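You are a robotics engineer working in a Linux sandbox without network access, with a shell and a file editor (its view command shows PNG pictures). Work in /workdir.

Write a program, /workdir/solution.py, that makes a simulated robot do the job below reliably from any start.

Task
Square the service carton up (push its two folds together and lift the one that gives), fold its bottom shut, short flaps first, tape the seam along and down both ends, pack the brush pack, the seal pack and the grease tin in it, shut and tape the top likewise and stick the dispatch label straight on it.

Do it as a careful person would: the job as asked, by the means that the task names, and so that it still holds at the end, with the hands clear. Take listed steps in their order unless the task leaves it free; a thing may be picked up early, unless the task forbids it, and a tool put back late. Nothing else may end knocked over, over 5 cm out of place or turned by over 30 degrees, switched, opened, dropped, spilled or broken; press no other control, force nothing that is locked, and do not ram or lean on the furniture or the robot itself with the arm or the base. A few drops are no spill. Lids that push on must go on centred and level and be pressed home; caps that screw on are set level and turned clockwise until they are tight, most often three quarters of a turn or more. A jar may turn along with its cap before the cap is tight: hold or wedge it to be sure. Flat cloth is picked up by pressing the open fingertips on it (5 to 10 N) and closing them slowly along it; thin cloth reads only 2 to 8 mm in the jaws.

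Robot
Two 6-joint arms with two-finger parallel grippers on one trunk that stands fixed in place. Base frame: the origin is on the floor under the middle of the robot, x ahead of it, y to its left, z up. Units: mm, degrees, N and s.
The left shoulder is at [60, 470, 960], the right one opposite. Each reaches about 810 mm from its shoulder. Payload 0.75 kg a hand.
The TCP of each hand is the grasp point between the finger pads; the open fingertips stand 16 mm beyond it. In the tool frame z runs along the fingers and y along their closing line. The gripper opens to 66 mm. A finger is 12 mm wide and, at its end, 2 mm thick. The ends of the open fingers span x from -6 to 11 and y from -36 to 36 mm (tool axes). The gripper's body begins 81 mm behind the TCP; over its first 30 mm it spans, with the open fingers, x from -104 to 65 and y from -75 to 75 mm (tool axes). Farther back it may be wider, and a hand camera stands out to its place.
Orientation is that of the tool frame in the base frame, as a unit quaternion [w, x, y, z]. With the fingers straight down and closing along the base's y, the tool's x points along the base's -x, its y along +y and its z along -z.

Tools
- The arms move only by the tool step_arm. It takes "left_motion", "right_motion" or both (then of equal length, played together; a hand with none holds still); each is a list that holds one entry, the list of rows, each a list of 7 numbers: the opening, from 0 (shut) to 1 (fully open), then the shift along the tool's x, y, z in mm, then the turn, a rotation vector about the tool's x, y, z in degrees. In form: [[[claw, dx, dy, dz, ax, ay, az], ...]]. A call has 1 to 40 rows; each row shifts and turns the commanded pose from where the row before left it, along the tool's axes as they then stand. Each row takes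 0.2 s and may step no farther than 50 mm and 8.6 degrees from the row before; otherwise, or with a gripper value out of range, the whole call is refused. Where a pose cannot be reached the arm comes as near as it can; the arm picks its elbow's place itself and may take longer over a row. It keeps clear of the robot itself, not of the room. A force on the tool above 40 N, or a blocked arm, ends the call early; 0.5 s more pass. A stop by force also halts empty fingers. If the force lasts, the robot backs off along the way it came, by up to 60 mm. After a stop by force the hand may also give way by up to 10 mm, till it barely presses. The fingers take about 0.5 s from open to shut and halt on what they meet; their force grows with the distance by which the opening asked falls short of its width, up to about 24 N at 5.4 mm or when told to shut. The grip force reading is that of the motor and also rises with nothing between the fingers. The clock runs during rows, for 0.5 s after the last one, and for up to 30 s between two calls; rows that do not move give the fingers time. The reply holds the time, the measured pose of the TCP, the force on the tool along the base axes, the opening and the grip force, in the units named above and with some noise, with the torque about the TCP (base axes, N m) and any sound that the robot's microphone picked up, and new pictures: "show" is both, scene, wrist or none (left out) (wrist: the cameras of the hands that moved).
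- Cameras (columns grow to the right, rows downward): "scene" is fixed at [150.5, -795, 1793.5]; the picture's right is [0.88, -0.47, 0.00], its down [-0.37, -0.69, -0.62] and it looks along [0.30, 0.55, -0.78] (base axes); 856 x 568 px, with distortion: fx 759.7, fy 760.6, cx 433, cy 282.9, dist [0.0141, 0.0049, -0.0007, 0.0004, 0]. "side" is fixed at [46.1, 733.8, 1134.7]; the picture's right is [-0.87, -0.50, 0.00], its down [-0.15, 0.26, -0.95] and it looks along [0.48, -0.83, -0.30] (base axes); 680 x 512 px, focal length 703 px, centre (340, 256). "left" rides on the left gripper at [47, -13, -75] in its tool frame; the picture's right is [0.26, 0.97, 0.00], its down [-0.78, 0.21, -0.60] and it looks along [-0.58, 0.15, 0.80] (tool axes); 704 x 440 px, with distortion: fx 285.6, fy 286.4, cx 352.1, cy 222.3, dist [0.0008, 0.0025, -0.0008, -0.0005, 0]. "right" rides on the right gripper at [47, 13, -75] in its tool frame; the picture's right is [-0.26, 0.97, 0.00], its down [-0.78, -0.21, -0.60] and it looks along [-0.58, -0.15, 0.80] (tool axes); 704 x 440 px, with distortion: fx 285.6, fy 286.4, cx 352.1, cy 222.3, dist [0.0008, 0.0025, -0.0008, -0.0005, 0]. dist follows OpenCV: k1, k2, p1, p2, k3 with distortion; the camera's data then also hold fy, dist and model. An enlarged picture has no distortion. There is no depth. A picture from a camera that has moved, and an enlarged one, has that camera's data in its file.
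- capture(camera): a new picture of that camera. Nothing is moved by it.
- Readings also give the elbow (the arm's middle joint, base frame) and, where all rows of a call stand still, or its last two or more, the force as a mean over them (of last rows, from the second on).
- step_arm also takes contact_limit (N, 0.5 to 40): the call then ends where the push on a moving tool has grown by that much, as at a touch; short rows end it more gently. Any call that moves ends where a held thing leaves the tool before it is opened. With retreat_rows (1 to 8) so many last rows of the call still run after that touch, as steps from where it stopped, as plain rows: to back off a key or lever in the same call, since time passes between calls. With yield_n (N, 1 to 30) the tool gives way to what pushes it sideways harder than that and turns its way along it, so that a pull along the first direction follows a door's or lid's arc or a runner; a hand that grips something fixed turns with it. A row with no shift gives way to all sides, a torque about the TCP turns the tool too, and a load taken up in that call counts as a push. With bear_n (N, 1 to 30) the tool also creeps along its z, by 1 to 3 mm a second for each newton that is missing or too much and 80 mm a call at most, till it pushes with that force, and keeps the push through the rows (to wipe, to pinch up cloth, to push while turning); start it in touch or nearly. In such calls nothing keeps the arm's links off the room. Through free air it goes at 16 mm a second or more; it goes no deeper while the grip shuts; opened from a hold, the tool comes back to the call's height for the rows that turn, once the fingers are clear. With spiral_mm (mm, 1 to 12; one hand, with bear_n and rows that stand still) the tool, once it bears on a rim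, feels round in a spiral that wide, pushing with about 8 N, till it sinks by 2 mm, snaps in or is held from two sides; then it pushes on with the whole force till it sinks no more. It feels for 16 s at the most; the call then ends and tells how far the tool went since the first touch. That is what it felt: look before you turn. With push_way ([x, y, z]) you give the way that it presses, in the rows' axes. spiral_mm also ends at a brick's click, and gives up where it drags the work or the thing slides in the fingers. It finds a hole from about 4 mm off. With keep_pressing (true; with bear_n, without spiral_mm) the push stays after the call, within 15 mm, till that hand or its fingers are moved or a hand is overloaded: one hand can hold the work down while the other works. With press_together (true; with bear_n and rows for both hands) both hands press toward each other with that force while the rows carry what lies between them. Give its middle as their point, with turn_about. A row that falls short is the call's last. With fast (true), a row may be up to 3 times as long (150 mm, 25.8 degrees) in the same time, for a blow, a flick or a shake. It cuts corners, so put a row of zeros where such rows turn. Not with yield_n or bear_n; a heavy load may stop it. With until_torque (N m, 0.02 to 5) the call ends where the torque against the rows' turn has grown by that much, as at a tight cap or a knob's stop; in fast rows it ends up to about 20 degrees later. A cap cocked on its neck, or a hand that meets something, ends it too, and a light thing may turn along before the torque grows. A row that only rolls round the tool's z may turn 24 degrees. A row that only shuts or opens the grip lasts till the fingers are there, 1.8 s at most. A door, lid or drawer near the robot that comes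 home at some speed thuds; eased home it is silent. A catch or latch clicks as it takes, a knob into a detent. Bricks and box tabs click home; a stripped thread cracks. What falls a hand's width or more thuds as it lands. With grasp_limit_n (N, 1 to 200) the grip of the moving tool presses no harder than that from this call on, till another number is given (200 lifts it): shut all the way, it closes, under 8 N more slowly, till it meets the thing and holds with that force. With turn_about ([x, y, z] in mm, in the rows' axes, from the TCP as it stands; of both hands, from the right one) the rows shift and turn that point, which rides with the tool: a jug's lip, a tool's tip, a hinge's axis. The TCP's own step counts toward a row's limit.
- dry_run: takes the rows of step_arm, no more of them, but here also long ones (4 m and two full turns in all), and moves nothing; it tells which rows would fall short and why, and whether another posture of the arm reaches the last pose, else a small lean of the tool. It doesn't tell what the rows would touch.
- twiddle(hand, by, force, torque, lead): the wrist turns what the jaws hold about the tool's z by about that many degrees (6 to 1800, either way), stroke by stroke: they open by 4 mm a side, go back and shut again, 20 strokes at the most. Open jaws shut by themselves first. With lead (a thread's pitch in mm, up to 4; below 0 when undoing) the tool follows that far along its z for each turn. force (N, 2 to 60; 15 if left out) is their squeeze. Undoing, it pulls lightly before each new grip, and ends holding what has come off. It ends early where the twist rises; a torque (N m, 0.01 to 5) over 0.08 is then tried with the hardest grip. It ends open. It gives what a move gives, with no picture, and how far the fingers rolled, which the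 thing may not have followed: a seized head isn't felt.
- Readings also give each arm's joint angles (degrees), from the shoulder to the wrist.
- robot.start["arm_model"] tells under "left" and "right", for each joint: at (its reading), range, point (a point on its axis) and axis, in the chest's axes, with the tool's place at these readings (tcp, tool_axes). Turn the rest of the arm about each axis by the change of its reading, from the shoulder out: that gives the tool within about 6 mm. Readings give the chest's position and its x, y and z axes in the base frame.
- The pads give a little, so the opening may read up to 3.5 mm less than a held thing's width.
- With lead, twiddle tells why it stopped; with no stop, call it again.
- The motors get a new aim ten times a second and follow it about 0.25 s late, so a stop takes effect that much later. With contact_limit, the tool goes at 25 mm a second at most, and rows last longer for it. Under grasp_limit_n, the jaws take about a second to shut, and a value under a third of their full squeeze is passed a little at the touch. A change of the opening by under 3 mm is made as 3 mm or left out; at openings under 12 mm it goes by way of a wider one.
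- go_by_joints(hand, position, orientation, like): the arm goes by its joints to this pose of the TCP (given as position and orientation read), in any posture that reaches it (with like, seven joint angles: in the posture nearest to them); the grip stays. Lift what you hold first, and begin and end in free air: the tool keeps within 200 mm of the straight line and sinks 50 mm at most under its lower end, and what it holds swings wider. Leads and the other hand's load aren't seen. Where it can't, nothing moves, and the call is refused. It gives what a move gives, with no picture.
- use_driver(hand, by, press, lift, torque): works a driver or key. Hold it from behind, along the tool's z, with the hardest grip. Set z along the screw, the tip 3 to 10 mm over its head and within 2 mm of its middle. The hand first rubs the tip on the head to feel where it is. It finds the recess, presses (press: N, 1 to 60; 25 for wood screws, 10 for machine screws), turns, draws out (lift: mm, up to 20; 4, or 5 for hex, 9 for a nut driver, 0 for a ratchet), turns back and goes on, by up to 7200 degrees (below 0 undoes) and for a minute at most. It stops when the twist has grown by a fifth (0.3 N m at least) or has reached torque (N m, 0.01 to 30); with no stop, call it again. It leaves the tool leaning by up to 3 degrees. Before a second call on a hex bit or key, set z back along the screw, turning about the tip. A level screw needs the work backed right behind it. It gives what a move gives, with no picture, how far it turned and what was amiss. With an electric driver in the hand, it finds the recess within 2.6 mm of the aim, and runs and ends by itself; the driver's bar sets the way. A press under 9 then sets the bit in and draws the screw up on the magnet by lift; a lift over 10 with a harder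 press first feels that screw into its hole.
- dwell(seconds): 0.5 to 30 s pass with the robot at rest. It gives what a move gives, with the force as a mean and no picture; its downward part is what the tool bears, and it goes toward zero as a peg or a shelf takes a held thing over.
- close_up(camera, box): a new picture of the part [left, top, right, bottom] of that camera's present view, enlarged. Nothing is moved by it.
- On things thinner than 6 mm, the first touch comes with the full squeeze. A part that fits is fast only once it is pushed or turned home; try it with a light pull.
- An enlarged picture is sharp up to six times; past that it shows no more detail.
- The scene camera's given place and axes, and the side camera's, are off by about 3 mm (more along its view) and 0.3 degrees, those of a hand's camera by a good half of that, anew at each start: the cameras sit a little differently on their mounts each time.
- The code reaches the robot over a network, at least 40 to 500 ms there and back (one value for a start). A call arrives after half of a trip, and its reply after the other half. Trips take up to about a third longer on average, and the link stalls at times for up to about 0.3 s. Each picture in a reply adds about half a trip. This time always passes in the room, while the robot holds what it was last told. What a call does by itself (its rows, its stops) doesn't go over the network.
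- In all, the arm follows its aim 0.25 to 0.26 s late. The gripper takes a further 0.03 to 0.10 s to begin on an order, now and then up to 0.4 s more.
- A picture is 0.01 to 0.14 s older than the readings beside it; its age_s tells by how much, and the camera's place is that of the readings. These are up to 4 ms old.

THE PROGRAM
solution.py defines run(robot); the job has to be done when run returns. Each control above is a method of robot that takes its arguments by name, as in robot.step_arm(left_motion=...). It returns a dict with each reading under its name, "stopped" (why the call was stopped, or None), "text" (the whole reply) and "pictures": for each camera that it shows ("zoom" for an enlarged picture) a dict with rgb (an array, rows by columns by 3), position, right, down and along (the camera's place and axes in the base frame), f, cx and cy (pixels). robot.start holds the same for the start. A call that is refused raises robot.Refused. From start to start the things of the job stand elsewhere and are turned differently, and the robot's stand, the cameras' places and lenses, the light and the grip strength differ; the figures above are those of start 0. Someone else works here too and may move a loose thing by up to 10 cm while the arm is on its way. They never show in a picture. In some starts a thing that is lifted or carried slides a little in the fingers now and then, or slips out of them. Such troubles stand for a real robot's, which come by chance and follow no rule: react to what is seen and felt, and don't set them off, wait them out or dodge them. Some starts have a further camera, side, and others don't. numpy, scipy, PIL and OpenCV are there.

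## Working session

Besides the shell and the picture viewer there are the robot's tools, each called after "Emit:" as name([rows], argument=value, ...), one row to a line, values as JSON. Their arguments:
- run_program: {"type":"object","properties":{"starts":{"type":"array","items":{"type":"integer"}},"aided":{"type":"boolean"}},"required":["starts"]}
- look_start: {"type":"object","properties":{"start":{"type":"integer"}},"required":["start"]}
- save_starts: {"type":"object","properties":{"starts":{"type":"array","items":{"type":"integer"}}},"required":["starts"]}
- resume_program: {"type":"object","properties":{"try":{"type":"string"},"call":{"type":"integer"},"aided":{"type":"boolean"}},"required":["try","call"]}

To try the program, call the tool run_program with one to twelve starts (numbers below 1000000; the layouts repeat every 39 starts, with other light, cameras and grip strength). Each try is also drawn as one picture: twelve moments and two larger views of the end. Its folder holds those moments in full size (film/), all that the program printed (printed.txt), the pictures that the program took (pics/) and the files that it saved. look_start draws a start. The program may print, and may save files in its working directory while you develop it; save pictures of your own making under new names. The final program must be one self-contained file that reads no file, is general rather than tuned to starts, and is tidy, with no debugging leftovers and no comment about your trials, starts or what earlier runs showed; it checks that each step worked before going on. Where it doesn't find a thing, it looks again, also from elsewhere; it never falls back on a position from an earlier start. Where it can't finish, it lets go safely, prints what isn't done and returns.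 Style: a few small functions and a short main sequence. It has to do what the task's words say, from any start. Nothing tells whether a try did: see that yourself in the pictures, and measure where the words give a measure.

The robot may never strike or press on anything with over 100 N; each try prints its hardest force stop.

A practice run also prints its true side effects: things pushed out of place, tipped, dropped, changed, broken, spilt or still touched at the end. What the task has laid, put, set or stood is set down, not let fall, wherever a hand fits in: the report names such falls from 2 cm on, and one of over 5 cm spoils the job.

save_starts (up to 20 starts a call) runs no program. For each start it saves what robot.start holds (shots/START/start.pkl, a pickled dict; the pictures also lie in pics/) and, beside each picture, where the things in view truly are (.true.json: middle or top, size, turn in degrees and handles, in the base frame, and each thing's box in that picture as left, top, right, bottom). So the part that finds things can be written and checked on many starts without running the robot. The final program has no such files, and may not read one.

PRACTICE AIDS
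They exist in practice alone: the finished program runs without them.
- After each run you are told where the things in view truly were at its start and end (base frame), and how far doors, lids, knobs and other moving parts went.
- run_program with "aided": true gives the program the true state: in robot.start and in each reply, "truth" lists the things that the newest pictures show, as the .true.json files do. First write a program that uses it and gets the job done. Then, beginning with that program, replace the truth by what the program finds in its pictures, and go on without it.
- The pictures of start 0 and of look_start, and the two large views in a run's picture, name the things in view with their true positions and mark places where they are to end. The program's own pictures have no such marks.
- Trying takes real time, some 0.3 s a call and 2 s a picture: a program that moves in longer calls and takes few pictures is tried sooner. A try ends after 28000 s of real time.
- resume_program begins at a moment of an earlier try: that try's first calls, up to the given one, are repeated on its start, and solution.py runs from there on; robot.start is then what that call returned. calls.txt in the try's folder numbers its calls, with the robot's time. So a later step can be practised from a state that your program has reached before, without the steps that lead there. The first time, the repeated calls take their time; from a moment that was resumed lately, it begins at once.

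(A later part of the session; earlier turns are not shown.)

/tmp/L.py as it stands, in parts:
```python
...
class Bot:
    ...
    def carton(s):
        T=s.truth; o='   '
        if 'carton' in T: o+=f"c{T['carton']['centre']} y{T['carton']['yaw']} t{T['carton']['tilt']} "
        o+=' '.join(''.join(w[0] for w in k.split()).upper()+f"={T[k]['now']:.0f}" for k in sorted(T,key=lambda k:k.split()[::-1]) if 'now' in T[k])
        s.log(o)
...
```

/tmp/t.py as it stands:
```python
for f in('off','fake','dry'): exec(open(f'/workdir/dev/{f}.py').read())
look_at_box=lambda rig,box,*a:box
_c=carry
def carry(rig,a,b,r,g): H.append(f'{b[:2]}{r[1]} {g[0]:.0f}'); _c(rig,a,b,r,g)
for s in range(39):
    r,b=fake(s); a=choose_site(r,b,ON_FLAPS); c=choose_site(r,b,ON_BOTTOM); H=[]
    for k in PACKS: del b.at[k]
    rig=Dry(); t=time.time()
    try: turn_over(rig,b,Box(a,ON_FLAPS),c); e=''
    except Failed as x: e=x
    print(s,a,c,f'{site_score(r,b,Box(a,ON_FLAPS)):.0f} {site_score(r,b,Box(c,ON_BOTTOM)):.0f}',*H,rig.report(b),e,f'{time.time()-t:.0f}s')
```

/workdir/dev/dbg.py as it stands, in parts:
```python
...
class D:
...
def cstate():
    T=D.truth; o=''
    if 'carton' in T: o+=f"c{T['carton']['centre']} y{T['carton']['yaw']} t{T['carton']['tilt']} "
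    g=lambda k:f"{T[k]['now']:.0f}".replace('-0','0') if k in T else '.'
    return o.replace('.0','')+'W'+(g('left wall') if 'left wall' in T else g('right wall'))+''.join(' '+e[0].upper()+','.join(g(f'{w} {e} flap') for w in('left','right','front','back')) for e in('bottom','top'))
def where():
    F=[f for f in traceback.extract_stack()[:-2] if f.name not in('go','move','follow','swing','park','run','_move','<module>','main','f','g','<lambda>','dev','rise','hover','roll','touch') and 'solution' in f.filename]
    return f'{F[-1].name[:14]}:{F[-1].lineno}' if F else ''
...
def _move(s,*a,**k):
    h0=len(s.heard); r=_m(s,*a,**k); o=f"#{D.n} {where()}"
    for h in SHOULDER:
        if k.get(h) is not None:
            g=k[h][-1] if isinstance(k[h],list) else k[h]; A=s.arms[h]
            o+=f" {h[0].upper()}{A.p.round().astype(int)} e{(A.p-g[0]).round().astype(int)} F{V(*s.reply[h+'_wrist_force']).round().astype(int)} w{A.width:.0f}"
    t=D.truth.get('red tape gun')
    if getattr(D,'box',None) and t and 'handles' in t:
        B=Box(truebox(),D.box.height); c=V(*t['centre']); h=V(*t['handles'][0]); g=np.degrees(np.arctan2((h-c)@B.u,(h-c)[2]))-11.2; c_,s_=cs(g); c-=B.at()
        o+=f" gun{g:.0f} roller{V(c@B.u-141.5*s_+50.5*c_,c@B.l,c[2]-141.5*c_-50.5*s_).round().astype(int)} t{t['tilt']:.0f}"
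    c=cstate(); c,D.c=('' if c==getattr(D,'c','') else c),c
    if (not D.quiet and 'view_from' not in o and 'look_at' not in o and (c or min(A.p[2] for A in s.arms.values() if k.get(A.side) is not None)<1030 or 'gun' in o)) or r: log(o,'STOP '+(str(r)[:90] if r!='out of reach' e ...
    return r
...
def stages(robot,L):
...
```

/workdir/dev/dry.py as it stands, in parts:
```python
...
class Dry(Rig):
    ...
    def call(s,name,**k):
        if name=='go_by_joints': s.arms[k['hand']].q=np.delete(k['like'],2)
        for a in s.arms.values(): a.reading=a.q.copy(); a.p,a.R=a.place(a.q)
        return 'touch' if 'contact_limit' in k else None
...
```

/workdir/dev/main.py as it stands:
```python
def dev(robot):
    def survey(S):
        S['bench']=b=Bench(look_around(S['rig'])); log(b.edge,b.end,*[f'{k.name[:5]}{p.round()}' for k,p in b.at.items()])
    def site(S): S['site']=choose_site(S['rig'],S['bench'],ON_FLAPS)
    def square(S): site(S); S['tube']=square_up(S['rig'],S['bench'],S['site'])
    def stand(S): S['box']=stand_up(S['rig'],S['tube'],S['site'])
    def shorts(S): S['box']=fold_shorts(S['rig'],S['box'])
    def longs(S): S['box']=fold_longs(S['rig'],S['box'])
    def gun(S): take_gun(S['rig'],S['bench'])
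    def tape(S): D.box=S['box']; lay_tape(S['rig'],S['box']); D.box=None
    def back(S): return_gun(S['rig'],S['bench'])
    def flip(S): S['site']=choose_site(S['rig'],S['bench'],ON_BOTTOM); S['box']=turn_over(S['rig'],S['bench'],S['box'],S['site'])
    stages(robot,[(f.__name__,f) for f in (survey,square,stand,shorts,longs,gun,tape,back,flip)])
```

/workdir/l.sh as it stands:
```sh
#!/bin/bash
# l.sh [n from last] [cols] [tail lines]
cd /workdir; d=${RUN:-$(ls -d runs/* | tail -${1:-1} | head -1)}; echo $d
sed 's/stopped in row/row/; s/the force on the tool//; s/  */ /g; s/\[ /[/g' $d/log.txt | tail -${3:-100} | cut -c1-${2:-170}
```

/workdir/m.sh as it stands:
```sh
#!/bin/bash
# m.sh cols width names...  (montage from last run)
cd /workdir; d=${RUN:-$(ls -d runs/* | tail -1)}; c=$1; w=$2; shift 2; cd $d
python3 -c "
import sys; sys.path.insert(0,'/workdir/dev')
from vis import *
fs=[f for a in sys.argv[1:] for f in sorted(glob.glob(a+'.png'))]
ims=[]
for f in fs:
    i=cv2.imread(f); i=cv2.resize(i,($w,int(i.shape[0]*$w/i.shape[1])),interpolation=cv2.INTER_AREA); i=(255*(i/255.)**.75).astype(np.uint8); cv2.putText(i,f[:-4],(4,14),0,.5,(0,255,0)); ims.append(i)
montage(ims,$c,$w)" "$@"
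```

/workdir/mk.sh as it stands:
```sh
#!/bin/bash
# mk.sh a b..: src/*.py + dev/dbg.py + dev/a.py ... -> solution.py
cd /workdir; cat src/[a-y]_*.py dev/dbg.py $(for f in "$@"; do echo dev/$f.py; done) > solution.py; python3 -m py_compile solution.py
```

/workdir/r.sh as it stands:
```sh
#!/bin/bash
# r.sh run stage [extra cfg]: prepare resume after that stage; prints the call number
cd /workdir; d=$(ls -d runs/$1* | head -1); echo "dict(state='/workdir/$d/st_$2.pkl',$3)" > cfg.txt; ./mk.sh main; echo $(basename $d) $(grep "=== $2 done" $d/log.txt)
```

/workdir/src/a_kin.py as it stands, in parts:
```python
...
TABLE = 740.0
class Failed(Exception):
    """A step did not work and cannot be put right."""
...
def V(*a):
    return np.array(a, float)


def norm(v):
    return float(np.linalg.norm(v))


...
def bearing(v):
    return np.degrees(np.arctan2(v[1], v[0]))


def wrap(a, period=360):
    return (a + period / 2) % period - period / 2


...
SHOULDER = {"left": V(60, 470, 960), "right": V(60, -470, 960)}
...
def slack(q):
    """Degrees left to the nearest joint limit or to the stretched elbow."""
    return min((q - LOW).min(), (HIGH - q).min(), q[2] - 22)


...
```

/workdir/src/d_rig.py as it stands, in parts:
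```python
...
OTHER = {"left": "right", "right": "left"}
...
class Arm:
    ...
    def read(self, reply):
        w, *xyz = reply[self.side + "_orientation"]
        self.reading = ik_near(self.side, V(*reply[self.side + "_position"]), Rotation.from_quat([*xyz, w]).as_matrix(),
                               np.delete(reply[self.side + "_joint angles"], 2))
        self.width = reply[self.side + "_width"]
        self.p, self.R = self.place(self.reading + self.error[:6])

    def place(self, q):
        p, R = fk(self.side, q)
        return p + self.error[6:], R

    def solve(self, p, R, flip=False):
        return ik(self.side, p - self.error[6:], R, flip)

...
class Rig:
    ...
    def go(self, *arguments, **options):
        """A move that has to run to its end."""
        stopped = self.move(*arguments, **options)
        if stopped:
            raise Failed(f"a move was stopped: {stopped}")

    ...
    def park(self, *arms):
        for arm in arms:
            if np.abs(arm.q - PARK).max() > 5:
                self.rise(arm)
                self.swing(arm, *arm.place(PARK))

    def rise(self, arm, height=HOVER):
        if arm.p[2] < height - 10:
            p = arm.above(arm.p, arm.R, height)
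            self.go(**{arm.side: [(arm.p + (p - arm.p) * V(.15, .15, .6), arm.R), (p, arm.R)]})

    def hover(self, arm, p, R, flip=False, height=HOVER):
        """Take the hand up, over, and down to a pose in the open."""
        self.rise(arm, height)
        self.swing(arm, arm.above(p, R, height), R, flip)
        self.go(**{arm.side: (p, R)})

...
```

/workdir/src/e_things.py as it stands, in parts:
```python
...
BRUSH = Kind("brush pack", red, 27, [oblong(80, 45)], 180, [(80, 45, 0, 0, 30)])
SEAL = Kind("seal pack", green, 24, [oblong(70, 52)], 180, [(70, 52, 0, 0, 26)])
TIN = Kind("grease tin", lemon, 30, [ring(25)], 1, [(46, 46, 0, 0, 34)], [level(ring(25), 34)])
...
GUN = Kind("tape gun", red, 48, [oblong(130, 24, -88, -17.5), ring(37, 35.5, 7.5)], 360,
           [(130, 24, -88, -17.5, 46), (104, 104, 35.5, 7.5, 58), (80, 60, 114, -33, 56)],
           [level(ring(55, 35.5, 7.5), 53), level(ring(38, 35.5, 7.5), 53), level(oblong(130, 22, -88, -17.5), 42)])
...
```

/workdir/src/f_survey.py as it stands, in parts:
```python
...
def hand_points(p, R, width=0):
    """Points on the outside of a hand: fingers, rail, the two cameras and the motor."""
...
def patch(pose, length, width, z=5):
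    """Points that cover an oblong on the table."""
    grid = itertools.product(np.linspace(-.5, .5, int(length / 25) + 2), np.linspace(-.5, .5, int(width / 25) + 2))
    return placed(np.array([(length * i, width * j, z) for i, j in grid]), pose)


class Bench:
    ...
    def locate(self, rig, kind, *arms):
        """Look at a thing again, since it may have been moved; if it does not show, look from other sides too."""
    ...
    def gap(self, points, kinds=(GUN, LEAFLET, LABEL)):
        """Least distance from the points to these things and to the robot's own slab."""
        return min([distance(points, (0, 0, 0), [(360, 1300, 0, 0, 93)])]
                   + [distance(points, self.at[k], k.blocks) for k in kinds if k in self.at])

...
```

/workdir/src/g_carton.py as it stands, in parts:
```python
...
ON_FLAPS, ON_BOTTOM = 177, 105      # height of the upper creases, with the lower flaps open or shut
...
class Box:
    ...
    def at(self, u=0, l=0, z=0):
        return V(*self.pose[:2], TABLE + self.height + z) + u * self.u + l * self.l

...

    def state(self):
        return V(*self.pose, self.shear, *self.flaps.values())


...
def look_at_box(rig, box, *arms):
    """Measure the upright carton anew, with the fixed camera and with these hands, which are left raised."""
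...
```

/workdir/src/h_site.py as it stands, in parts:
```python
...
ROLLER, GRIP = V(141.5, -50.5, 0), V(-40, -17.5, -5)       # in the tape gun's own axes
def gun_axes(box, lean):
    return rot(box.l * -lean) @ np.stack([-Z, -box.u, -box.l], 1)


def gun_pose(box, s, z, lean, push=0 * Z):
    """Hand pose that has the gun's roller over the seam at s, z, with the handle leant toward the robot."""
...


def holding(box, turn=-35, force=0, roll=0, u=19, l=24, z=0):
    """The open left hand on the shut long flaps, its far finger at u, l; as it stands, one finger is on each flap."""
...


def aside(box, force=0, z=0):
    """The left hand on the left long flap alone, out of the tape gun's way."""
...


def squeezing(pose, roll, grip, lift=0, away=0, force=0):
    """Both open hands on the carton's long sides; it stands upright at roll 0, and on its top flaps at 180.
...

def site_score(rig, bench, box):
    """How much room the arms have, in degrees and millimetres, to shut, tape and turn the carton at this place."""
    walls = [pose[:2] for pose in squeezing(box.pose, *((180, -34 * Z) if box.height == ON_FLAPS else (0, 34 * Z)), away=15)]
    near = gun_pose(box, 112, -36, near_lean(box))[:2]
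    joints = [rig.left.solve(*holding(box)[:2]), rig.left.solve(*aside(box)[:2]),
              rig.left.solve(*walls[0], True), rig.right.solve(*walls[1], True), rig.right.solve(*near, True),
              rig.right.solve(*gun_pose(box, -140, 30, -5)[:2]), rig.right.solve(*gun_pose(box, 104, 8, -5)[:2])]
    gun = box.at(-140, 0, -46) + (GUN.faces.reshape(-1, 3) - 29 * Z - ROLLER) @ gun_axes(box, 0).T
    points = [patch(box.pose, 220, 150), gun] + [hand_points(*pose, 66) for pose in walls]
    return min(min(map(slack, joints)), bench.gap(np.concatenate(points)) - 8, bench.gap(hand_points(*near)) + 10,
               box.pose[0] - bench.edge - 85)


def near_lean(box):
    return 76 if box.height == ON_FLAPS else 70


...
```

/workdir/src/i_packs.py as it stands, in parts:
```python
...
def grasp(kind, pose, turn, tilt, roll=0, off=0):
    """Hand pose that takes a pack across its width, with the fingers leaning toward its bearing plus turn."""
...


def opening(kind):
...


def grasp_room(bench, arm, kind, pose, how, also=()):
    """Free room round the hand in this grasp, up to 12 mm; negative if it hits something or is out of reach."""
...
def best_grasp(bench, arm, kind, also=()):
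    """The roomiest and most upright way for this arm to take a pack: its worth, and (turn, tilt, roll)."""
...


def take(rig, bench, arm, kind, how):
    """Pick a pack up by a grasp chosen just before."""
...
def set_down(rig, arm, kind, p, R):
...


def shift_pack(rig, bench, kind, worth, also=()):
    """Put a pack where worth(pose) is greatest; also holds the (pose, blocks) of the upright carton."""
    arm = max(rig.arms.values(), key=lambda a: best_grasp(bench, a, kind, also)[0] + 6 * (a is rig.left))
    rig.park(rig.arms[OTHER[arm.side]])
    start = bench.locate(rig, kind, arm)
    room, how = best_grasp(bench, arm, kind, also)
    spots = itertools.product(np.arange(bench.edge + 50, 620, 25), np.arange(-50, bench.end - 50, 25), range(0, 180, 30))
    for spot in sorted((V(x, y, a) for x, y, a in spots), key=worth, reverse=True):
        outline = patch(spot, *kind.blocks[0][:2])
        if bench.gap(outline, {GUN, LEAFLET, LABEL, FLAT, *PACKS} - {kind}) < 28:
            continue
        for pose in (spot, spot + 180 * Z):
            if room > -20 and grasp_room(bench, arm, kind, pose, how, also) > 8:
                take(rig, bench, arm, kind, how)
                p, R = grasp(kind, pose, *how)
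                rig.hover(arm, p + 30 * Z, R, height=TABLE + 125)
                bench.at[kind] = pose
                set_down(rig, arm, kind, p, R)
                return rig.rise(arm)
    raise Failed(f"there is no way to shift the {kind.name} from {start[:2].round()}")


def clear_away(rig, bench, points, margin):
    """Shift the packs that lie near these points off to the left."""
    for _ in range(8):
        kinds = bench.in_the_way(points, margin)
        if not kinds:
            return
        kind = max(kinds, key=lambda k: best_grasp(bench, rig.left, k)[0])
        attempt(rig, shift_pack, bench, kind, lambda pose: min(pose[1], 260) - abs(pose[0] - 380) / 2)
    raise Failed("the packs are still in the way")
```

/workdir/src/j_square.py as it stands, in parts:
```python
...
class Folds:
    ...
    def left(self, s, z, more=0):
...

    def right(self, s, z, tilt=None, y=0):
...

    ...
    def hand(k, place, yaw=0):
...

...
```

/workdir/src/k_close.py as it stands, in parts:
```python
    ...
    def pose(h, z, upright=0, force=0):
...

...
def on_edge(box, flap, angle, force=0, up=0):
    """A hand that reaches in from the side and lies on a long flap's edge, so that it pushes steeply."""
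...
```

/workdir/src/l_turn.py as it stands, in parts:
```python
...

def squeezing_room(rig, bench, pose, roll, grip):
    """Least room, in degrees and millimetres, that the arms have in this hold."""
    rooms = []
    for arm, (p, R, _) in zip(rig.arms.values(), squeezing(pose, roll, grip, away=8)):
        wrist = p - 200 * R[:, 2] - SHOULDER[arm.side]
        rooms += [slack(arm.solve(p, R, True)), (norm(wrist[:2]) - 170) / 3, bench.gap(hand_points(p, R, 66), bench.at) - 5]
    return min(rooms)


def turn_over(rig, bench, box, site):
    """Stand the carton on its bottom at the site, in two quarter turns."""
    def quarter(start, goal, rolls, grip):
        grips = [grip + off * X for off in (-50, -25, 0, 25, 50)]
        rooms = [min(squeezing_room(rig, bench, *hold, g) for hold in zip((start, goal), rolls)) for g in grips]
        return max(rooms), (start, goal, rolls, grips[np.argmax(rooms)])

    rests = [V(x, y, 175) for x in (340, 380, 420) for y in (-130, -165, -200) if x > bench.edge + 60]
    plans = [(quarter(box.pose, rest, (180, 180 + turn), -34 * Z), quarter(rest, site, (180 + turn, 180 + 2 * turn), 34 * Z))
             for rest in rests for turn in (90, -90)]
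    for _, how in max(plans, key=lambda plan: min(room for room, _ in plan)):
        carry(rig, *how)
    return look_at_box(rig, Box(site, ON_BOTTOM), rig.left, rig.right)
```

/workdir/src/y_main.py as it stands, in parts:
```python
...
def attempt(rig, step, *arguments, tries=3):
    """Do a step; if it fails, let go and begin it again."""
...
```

```bash
cd /workdir && python3 - <<'E'
t=open('/workdir/src/l_turn.py').read()
a=t.index('def squeezing_room'); b=t.index('def turn_over')
t=t[:a]+t[b:]
t=t.replace("grips = [grip + off * X for off in (-50, -25, 0, 25, 50)]\n        rooms = [min(squeezing_room(rig, bench, *hold, g) for","grips = [grip + off * X for off in (-50, -25, 0, 25, 50)]\n        rooms = [min(squeezing_room(rig, bench, *hold, g, bench.at) for")
open('/workdir/src/l_turn.py','w').write(t)
s=open('/workdir/src/h_site.py').read()
a=s.index('def site_score'); b=s.index('def near_lean')
s=s[:a]+'''def squeezing_room(rig, bench, pose, roll, grip, *kinds):
    """Least room, in degrees and millimetres, that the arms have in this hold."""
    rooms = []
    for arm, (p, R, _) in zip(rig.arms.values(), squeezing(pose, roll, grip, away=8)):
        wrist = p - 200 * R[:, 2] - SHOULDER[arm.side]
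        rooms += [slack(arm.solve(p, R, True)), (norm(wrist[:2]) - 160) / 3, bench.gap(hand_points(p, R, 66), *kinds)]
    return min(rooms)


def site_score(rig, bench, box):
    """How much room the arms have, in degrees and millimetres, to shut, tape and turn the carton at this place."""
    roll, grip = (180, -34 * Z) if box.height == ON_FLAPS else (0, 34 * Z)
    near = gun_pose(box, 112, -36, near_lean(box))[:2]
    joints = [rig.left.solve(*holding(box)[:2]), rig.left.solve(*aside(box)[:2]), rig.right.solve(*near, True),
              rig.right.solve(*gun_pose(box, -140, 30, -5)[:2]), rig.right.solve(*gun_pose(box, 104, 8, -5)[:2])]
    gun = box.at(-140, 0, -46) + (GUN.faces.reshape(-1, 3) - 29 * Z - ROLLER) @ gun_axes(box, 0).T
    return min(*map(slack, joints), bench.gap(np.r_[patch(box.pose, 220, 150), gun]) - 8, bench.gap(hand_points(*near)) + 10,
               max(squeezing_room(rig, bench, box.pose, roll, grip + off * X) for off in (-50, 0, 50)),
               box.pose[0] - bench.edge - 85)


'''+s[b:]
open('/workdir/src/h_site.py','w').write(s)
E
time python3 /tmp/t.py | awk '{printf "%s | ", $0; print ""}' | sed 's/j5min[0-9]* step[0-9]* //g; s/  */ /g; s/\.//g' | cut -c1-120 | paste - - | sed 's/slack/s/g; s/gap/g/g'; ./r.sh 072 back "stop='flip',snap=('flip',)"
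```

```text
0 [ 405 -130 162] [ 405 -130 169] 18 16 [ 380 -130]270 0 [ 405 -130]360 50 L s15 g43 R s14 g22 0s | 	1 [ 360 -130 169] [ 360 -130 169] 23 16 [ 380 -130]270 50 [ 360 -130]360 50 L s15 g61 R s15 g51 0s | 
2 [ 360 -145 169] [ 330 -130 169] 25 16 [ 340 -130]270 25 [ 330 -130]360 0 L s13 g14 R s13 g21 0s | 	3 [ 405 -130 162] [ 405 -130 169] 18 16 [ 380 -130]270 0 [ 405 -130]360 50 L s15 g18 R s14 g22 0s | 
4 [ 405 -130 162] [ 405 -130 169] 18 16 [ 380 -130]270 0 [ 405 -130]360 50 L s15 g13 R s14 g22 0s | 	5 [ 405 -130 162] [ 405 -160 169] 16 15 [ 380 -165]270 0 [ 405 -160]360 50 L s11 g66 R s11 g22 0s | 
6 [ 360 -205 162] [ 345 -190 169] 12 -1 [ 340 -130]270 25 [ 345 -190]360 25 L s5 g-2 R s13 g21 0s | 	7 [ 405 -130 162] [ 390 -190 169] 18 9 [ 380 -130]270 25 [ 390 -190]360 50 L s9 g4 R s15 g30 0s | 
8 [ 405 -160 162] [ 405 -175 169] 16 14 [ 380 -130]270 -25 [ 405 -175]360 50 L s13 g30 R s13 g21 0s | 	9 [ 360 -145 169] [ 375 -160 169] 23 16 [ 380 -130]270 50 [ 375 -160]360 50 L s15 g38 R s15 g32 0s | 
10 [ 360 -130 169] [ 360 -205 169] 26 9 [ 340 -130]270 25 [ 360 -205]360 50 L s14 g6 R s13 g21 0s | 	11 [ 405 -130 162] [ 405 -130 169] 16 16 [ 380 -130]270 0 [ 405 -130]360 50 L s15 g13 R s14 g22 0s | 
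12 [ 360 -130 169] [ 360 -130 169] 23 14 [ 340 -130]270 25 [ 360 -130]360 50 L s20 g13 R s13 g21 0s | 	13 [ 405 -130 162] [ 405 -145 169] 18 16 [ 380 -130]270 0 [ 405 -145]360 50 L s15 g53 R s14 g22 0s | 
14 [ 405 -145 162] [ 390 -145 169] 17 13 [ 380 -130]270 0 [ 390 -145]360 50 L s13 g13 R s14 g22 0s | 	15 [ 405 -130 162] [ 405 -130 169] 18 16 [ 380 -130]270 0 [ 405 -130]360 50 L s15 g57 R s14 g22 0s | 
16 [ 405 -130 162] [ 405 -130 169] 18 16 [ 380 -130]270 0 [ 405 -130]360 50 L s15 g13 R s14 g22 0s | 	17 [ 360 -130 169] [ 375 -145 169] 23 16 [ 380 -165]270 50 [ 375 -145]360 50 L s11 g64 R s11 g32 0s | 
18 [ 360 -130 169] [ 375 -130 169] 26 16 [ 340 -130]270 25 [ 375 -130]360 50 L s20 g17 R s13 g21 0s | 	19 [ 360 -175 169] [ 345 -220 169] 22 3 [ 340 -130]270 25 [ 345 -220]360 50 L s14 g1 R s13 g21 0s | 
20 [ 405 -130 162] [ 405 -130 169] 18 16 [ 380 -130]270 0 [ 405 -130]360 50 L s15 g60 R s14 g22 0s | 	21 [ 360 -130 169] [ 330 -160 169] 26 16 [ 380 -165]90 -50 [ 330 -160]0 0 L s11 g63 R s11 g22 0s | 
22 [ 360 -130 169] [ 375 -130 169] 26 16 [ 340 -130]270 25 [ 375 -130]360 50 L s20 g33 R s13 g21 0s | 	23 [ 360 -130 169] [ 360 -205 169] 26 6 [ 340 -130]270 25 [ 360 -205]360 50 L s14 g4 R s13 g21 0s | 
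24 [ 360 -130 169] [ 375 -175 169] 26 16 [ 380 -130]270 50 [ 375 -175]360 50 L s15 g11 R s15 g51 0s | 	25 [ 360 -130 169] [ 375 -190 169] 26 12 [ 340 -130]270 25 [ 375 -190]360 50 L s14 g7 R s13 g21 0s | 
26 [ 405 -130 162] [ 405 -130 169] 18 16 [ 380 -130]270 0 [ 405 -130]360 50 L s15 g63 R s14 g22 0s | 	27 [ 405 -145 162] [ 405 -145 169] 16 16 [ 380 -130]270 0 [ 405 -145]360 50 L s13 g67 R s14 g22 0s | 
28 [ 405 -130 162] [ 405 -130 169] 18 16 [ 380 -130]270 0 [ 405 -130]360 50 L s15 g33 R s14 g22 0s | 	29 [ 360 -145 169] [ 360 -130 169] 23 16 [ 380 -130]270 50 [ 360 -130]360 50 L s15 g39 R s15 g17 0s | 
30 [ 405 -130 162] [ 405 -130 169] 18 16 [ 380 -130]270 0 [ 405 -130]360 50 L s15 g41 R s14 g22 0s | 	31 [ 360 -130 169] [ 375 -190 169] 26 13 [ 380 -165]270 50 [ 375 -190]360 50 L s11 g64 R s11 g32 0s | 
32 [ 405 -130 162] [ 405 -145 169] 18 16 [ 380 -130]270 0 [ 405 -145]360 50 L s15 g13 R s14 g22 0s | 	33 [ 405 -145 162] [ 390 -205 169] 16 4 [ 380 -130]270 0 [ 390 -205]360 50 L s11 g1 R s14 g22 0s | 
34 [ 405 -130 162] [ 405 -160 169] 16 15 [ 380 -165]270 0 [ 405 -160]360 50 L s11 g65 R s11 g22 0s | 	35 [ 360 -130 169] [ 375 -145 169] 26 16 [ 380 -165]270 50 [ 375 -145]360 50 L s11 g64 R s11 g32 0s | 
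36 [ 360 -130 169] [ 330 -190 169] 26 14 [ 380 -165]90 -50 [ 330 -190]0 0 L s11 g33 R s11 g22 1s | 	37 [ 360 -130 169] [ 360 -205 169] 23 8 [ 340 -130]270 25 [ 360 -205]360 50 L s14 g6 R s13 g21 1s | 
38 [ 375 -160 169] [ 375 -145 169] 22 16 [ 380 -165]270 25 [ 375 -145]360 50 L s11 g65 R s11 g30 0s | 	
072_start1 === back done call=259 t=787
real	0m44.879s
user	0m44.763s
sys	0m0.044s
```

Emit:
resume_program(try="072_start1", call=259, aided=true)

```text
start 1: the program ran to its end; ended at 903 s after 43 calls; force stops 0; side effects: none; picture: runs/080_start1/film.png
truly, at the start (base frame, mm): service carton middle [435.0, -66.0, 742.0], turned -100.0 degrees; brush pack middle [335.0, 120.0, 755.0], turned 16.0 degrees; service carton inside top [391.0, -59.0, 818.0], turned -100.0 degrees; seal pack middle [433.0, 399.0, 753.0], turned -142.0 degrees; grease tin middle [553.0, 334.0, 757.0], turned 23.0 degrees; dispatch label middle [525.0, 218.0, 815.0], turned -91.0 degrees; label feeder middle [551.0, 217.0, 777.0], turned -91.0 degrees; service carton front bottom flap middle [348.0, -51.0, 742.0], turned to 0.0 degrees (shut 90.0, open 0.0); service carton back bottom flap middle [322.0, -199.0, 751.0], turned to 0.0 degrees (shut 90.0, open 0.0); service carton left bottom flap middle [358.0, -17.0, 748.0], turned to 0.0 degrees (shut 90.0, open 0.0); service carton back wall middle [410.0, -214.0, 751.0], turned to 178.0 degrees (shut 90.0, open 0.0); service carton left wall middle [441.0, -32.0, 748.0], turned to 2.0 degrees (shut 90.0, open 0.0); service carton right bottom flap middle [320.0, -234.0, 744.0], turned to -0.0 degrees (shut 90.0, open 0.0); service carton right wall middle [404.0, -249.0, 744.0], turned to 2.0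 degrees (shut 90.0, open 0.0); service carton front top flap middle [523.0, -81.0, 742.0], turned to 0.0 degrees (shut 90.0, open 0.0); service carton left top flap middle [525.0, -46.0, 748.0], turned to 0.0 degrees (shut 90.0, open 0.0)
truly, at the end (base frame, mm): service carton middle [374.0, -56.0, 792.0], turned -11.0 degrees; brush pack middle [376.0, 275.0, 755.0], turned 1.0 degrees; service carton inside top [359.0, -131.0, 748.0], turned -11.0 degrees; seal pack middle [433.0, 399.0, 753.0], turned -142.0 degrees; grease tin middle [553.0, 334.0, 757.0], turned 23.0 degrees; dispatch label middle [525.0, 218.0, 815.0], turned -91.0 degrees; service carton front top flap middle [374.0, -56.0, 881.0], turned to -0.2 degrees (shut 90.0, open 0.0); service carton back top flap middle [347.0, -207.0, 881.0], turned to 0.2 degrees (shut 90.0, open 0.0); service carton left top flap middle [251.0, -110.0, 877.0], turned to 0.4 degrees (shut 90.0, open 0.0); service carton right top flap middle [470.0, -153.0, 877.0], turned to 0.0 degrees (shut 90.0, open 0.0); service carton back wall middle [347.0, -207.0, 792.0], turned to 91.0 degrees (shut 90.0, open 0.0); service carton left wall middle [251.0, -110.0, 792.0], turned to 89.0 degrees (shut 90.0, open 0.0); service carton left bottom flap middle [289.0, -117.0, 746.0], turned to 89.9 degrees (shut 90.0, open 0.0); service carton front bottom flap middle [367.0, -93.0, 742.0], turned to 90.3 degrees (shut 90.0, open 0.0); service carton right wall middle [470.0, -153.0, 792.0], turned to 89.0 degrees (shut 90.0, open 0.0); service carton back bottom flap middle [354.0, -170.0, 742.0], turned to 90.2 degrees (shut 90.0, open 0.0)
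truly, parts that move: service carton front bottom flap turns from 90 (shut) to 0 (open) degrees: 0 at the start, 0 to 90.3 on the way, 90.3 at the end; service carton back bottom flap turns from 90 (shut) to 0 (open) degrees: 0 at the start, 0 to 90.3 on the way, 90.2 at the end; service carton left bottom flap turns from 90 (shut) to 0 (open) degrees: 0 at the start, 0 to 90 on the way, 89.9 at the end; service carton back wall turns from 90 (shut) to 0 (open) degrees: 178 at the start, 91 to 178 on the way, 91 at the end; service carton left wall turns from 90 (shut) to 0 (open) degrees: 2 at the start, 2 to 89 on the way, 89 at the end; service carton right bottom flap turns from 90 (shut) to 0 (open) degrees: -0 at the start, -0 to 90 on the way, 90 at the end; service carton right wall turns from 90 (shut) to 0 (open) degrees: 2 at the start, 2 to 89 on the way, 89 at the end; service carton front top flap turns from 90 (shut) to 0 (open) degrees: 0 at the start, -0.2 to 0.9 on the way, -0.2 at the end
```

```bash
cd /workdir && ./l.sh 1 210 9; ./m.sh 2 600 'flip_*'
```

```text
runs/080_start1
#277 carry:1315 L[354 -9 887] e[2 -2 6] F[-5 5 4] w66 
#281 carry:1315 R[335 -245 883] e[3 1 2] F[-3 -1 4] w66 
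#282 both:1311 L[348 -32 851] e[-3 1 0] F[-3 27 7] w65 R[335 -221 849] e[2 0 -2] F[-4 -21 5] w66 c[387, -53, 854] y-94 t91 W89 B90,90,90,90 T0,0,0,0
#283 both:1311 L[374 -36 860] e[-4 1 -2] F[-5 23 4] w66 R[342 -223 861] e[0 0 -1] F[-6 -15 5] w66 c[373, -56, 818] y-11 t89 W89 B90,90,90,90 T0,0,0,0
#284 both:1311 L[375 -37 835] e[-3 0 3] F[-4 24 6] w66 R[344 -224 834] e[2 -1 2] F[-6 -20 9] w66 c[374, -56, 792] y-11 t90 W89 B90,90,90,90 T0,0,0,0
#285 both:1311 L[379 -11 855] e[-4 1 -7] F[6 -5 -6] w66 R[334 -247 860] e[-4 1 -3] F[3 2 -7] w66 
 > search [364. -134. 169. 90. -2. -3. -1. 2.] share 0.78 true [360.5 -131.5 169. ] c[374, -56, 792] y-11 t90 W89 B90,.,90,90 T0,0,0,0 
=== flip done call=298 t=902
 snap flip c[374, -56, 792] y-11 t90 W89 B90,.,90,90 T0,0,0,0
```

View /tmp/m.png

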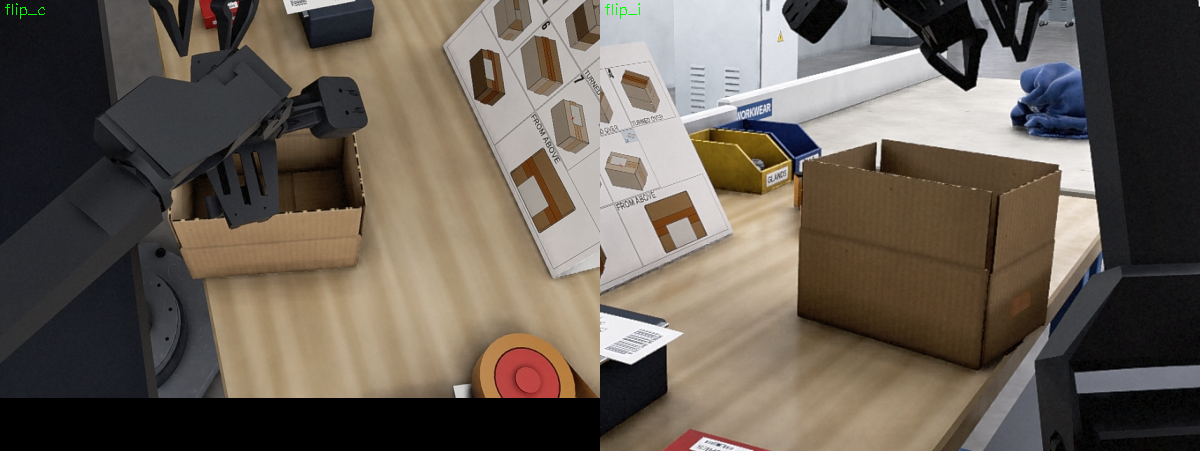

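```bash
cd /workdir
python3 - <<'E'
s=open('/workdir/src/i_packs.py').read()
a=s.index('def shift_pack'); b=s.index('def clear_away')
s=s[:a]+'''def spots(bench, worth):
    """Places on the left half of the table, the best first."""
    grid = itertools.product(np.arange(bench.edge + 50, 620, 25), np.arange(-50, bench.end - 50, 25), range(0, 180, 30))
    return sorted((V(*spot) for spot in grid), key=worth, reverse=True)


def shift_pack(rig, bench, kind, worth, fits=lambda spot: True, also=()):
    """Put a pack on the free spot of most worth that fits; also holds the (pose, blocks) of the upright carton."""
    arm = max(rig.arms.values(), key=lambda a: best_grasp(bench, a, kind, also)[0] + 6 * (a is rig.left))
    rig.park(rig.arms[OTHER[arm.side]])
    start = bench.locate(rig, kind, arm)
    room, how = best_grasp(bench, arm, kind, also)
    for spot in spots(bench, worth):
        if bench.gap(patch(spot, *kind.blocks[0][:2]), set(bench.at) - {kind}) < 28 or not fits(spot):
            continue
        for pose in (spot, spot + 180 * Z):
            if room > -20 and grasp_room(bench, arm, kind, pose, how, also) > 8:
                take(rig, bench, arm, kind, how)
                p, R = grasp(kind, pose, *how)
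                rig.hover(arm, p + 30 * Z, R, height=TABLE + 125)
                bench.at[kind] = pose
                set_down(rig, arm, kind, p, R)
                return rig.rise(arm)
    raise Failed(f"there is no way to shift the {kind.name} from {start[:2].round()}")


'''+s[b:]
open('/workdir/src/i_packs.py','w').write(s)
s=open('/workdir/dev/main.py').read()
s=s.replace("    stages(robot","""    def spread(S): S['box']=spread_longs(S['rig'],S['box'])
    def brush(S): S['box']=pack(S['rig'],S['bench'],S['box'],BRUSH)
    def seal(S): S['box']=pack(S['rig'],S['bench'],S['box'],SEAL)
    def tin(S): S['box']=pack(S['rig'],S['bench'],S['box'],TIN)
    def shorts2(S): shorts(S)
    def longs2(S): longs(S)
    def gun2(S): gun(S)
    def tape2(S): tape(S)
    def back2(S): back(S)
    stages(robot""").replace("back,flip)","back,flip,spread,brush,seal,tin,shorts2,longs2,gun2,tape2,back2)")
open('/workdir/dev/main.py','w').write(s)
E
cat > src/m_fill.py <<'E'
# ---------------------------------------------------------------- packing

LEAN = 23                                   # the hand fits into the carton only when it leans
BERTH = {BRUSH: (24, 7), SEAL: (-24, 3), TIN: (0, 0)}       # place along the seam, and grip from the pack's middle


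def spread_longs(rig, box):
    """Bend both long flaps outward at once, to make room for the hand."""
    def both(speed, *goals):
        rig.go(speed, touching=True, **{side: [on_edge(box, side, *goal) for goal in goals] for side in rig.arms})

    for side, arm in rig.arms.items():
        arm.opening = 40
        rig.hover(arm, *on_edge(box, side, 0, 0, 18)[:2])
    both(35, (0,), *[(a, 11) for a in np.linspace(0, -46, 8)])
    rig.call("dwell", seconds=5)
    both(50, (-35,), (-24,), (-24, 0, 30))
    box.flaps.update(left=-24, right=-24)
    return look_at_box(rig, box, rig.left, rig.right)


def packing_grasp(rig, bench, box, kind, pose):
    """The room that the right hand has to take a pack at this pose with the lean that it needs, and how it does."""
    ways = [(turn, LEAN, 0, BERTH[kind][1]) for turn in range(0, 360, 20 if kind is TIN else 180)]
    return max((grasp_room(bench, rig.right, kind, pose, how, box.room()) - abs(wrap(pose[2] + how[0] - 70)) / 40, how) for how in ways)


def fetch(rig, bench, box, kind):
    """Take a pack in the right hand; the left one first hands it on if it lies out of reach."""
    def fits(pose):
        return packing_grasp(rig, bench, box, kind, pose)[0] > 7

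    near = box.at(30, 235)[:2]
    if not fits(bench.at[kind]):
        shift_pack(rig, bench, kind, lambda pose: -norm(pose[:2] - near) - abs(pose[2] - 70) / 2, fits, box.room())
    rig.park(rig.left)
    room, how = packing_grasp(rig, bench, box, kind, bench.locate(rig, kind, rig.right))
    if room < 0:
        raise Failed(f"the {kind.name} has got out of reach")
    take(rig, bench, rig.right, kind, how)


def pack(rig, bench, box, kind):
    """Set a pack on the carton's floor, and push it toward the end unless it is the last one."""
    def pose(u, z=0):
        p, R = grasp(kind, V(*box.at(u, 34 - off)[:2], bearing(box.l)), 0, LEAN, 0, off)
        return p + (z + (8 if berth else 4)) * Z, R

    (berth, off), right = BERTH[kind], rig.right
    attempt(rig, fetch, bench, box, kind)
    rig.hover(right, *pose(berth / 2, 190))
    rig.go(80, right=[pose(berth / 2, 45), pose(berth, 20)])
    rig.go(30, right=pose(berth, 1))
    rig.grip(right, opening(kind))
    del bench.at[kind]
    if berth:
        behind, way = berth - np.sign(berth) * (kind.blocks[0][1] / 2 + 13), np.sign(berth)
        rig.go(60, right=[pose(berth, 28), (*pose(behind, 28), 0 * Z, 0)])
        rig.go(40, right=[pose(behind, 2), pose(22 * way, 2)])
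        rig.grip(right, 44)
    rig.go(80, right=[pose(berth / 2, 35), pose(berth / 2, 190)])
    return look_at_box(rig, box, right)
E
python3 - <<'E'
s=open('/workdir/src/g_carton.py').read()
s=s.replace('''    def state(self):''','''    def room(self):
        return [(self.pose, [(230, 215, 0, 0, 180)])]

    def state(self):''')
open('/workdir/src/g_carton.py','w').write(s)
s=open('/workdir/dev/dbg.py').read()
s=s.replace("    c=cstate(); c,D.c","""    if 'pack' in where() or 'take' in where() or 'set_d' in where():
        for n in('brush pack','seal pack','grease tin'):
            t=D.truth.get(n)
            if t and norm(V(*t['centre'])-A.p)<150: o+=f" {n[0]}{V(*t['centre']).astype(int)}y{t['yaw']:.0f}t{t['tilt']:.0f}"
    c=cstate(); c,D.c""")
open('/workdir/dev/dbg.py','w').write(s)
E
./r.sh 080 flip "stop='tin',snap=('spread','tin')"
```

```text
080_start1 === flip done call=298 t=902
```

Emit:
resume_program(try="080_start1", call=298, aided=true)

```text
start 1: the program ran to its end; ended at 1356 s after 179 calls; force stops 0; side effects: none; picture: runs/081_start1/film.png
truly, at the start (base frame, mm): service carton middle [435.0, -66.0, 742.0], turned -100.0 degrees; brush pack middle [335.0, 120.0, 755.0], turned 16.0 degrees; service carton inside top [391.0, -59.0, 818.0], turned -100.0 degrees; seal pack middle [433.0, 399.0, 753.0], turned -142.0 degrees; grease tin middle [553.0, 334.0, 757.0], turned 23.0 degrees; dispatch label middle [525.0, 218.0, 815.0], turned -91.0 degrees; label feeder middle [551.0, 217.0, 777.0], turned -91.0 degrees; service carton front bottom flap middle [348.0, -51.0, 742.0], turned to 0.0 degrees (shut 90.0, open 0.0); service carton back bottom flap middle [322.0, -199.0, 751.0], turned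 to 0.0 degrees (shut 90.0, open 0.0); service carton left bottom flap middle [358.0, -17.0, 748.0], turned to 0.0 degrees (shut 90.0, open 0.0); service carton back wall middle [410.0, -214.0, 751.0], turned to 178.0 degrees (shut 90.0, open 0.0); service carton left wall middle [441.0, -32.0, 748.0], turned to 2.0 degrees (shut 90.0, open 0.0); service carton right bottom flap middle [320.0, -234.0, 744.0], turned to -0.0 degrees (shut 90.0, open 0.0); service carton right wall middle [404.0, -249.0, 744.0], turned to 2.0 degrees (shut 90.0, open 0.0); service carton front top flap middle [523.0, -81.0, 742.0], turned to 0.0 degrees (shut 90.0, open 0.0); service carton left top flap middle [525.0, -46.0, 748.0], turned to 0.0 degrees (shut 90.0, open 0.0)
truly, at the end (base frame, mm): service carton middle [312.0, -46.0, 792.0], turned -8.0 degrees; brush pack middle [260.0, -95.0, 762.0], turned 86.0 degrees; service carton inside top [302.0, -122.0, 748.0], turned -8.0 degrees; seal pack middle [386.0, -97.0, 760.0], turned -89.0 degrees; grease tin middle [310.0, -86.0, 761.0], turned 97.0 degrees; dispatch label middle [525.0, 218.0, 815.0], turned -91.0 degrees; service carton back top flap middle [291.0, -215.0, 877.0], turned to -26.4 degrees (shut 90.0, open 0.0); service carton left top flap middle [192.0, -107.0, 877.0], turned to 0.4 degrees (shut 90.0, open 0.0); service carton right top flap middle [414.0, -137.0, 877.0], turned to -0.7 degrees (shut 90.0, open 0.0); service carton front top flap middle [314.0, -28.0, 877.0], turned to -28.0 degrees (shut 90.0, open 0.0); service carton back wall middle [294.0, -198.0, 792.0], turned to 91.1 degrees (shut 90.0, open 0.0); service carton left wall middle [192.0, -107.0, 792.0], turned to 88.9 degrees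 (shut 90.0, open 0.0); service carton right wall middle [414.0, -137.0, 792.0], turned to 88.9 degrees (shut 90.0, open 0.0); service carton back bottom flap middle [299.0, -160.0, 742.0], turned to 90.1 degrees (shut 90.0, open 0.0); service carton left bottom flap middle [230.0, -112.0, 746.0], turned to 89.8 degrees (shut 90.0, open 0.0); service carton right bottom flap middle [376.0, -133.0, 746.0], turned to 89.8 degrees (shut 90.0, open 0.0)
truly, parts that move: service carton front bottom flap turns from 90 (shut) to 0 (open) degrees: 0 at the start, 0 to 90.3 on the way, 90.1 at the end; service carton back bottom flap turns from 90 (shut) to 0 (open) degrees: 0 at the start, 0 to 90.3 on the way, 90.1 at the end; service carton left bottom flap turns from 90 (shut) to 0 (open) degrees: 0 at the start, 0 to 90 on the way, 89.8 at the end; service carton back wall turns from 90 (shut) to 0 (open) degrees: 178 at the start, 91 to 178 on the way, 91.1 at the end; service carton left wall turns from 90 (shut) to 0 (open) degrees: 2 at the start, 2 to 89 on the way, 88.9 at the end; service carton right bottom flap turns from 90 (shut) to 0 (open) degrees: -0 at the start, -0 to 90 on the way, 89.8 at the end; service carton right wall turns from 90 (shut) to 0 (open) degrees: 2 at the start, 2 to 89 on the way, 88.9 at the end; service carton front top flap turns from 90 (shut) to 0 (open) degrees: 0 at the start, -52.3 to 0.9 on the way, -28 at the end
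```

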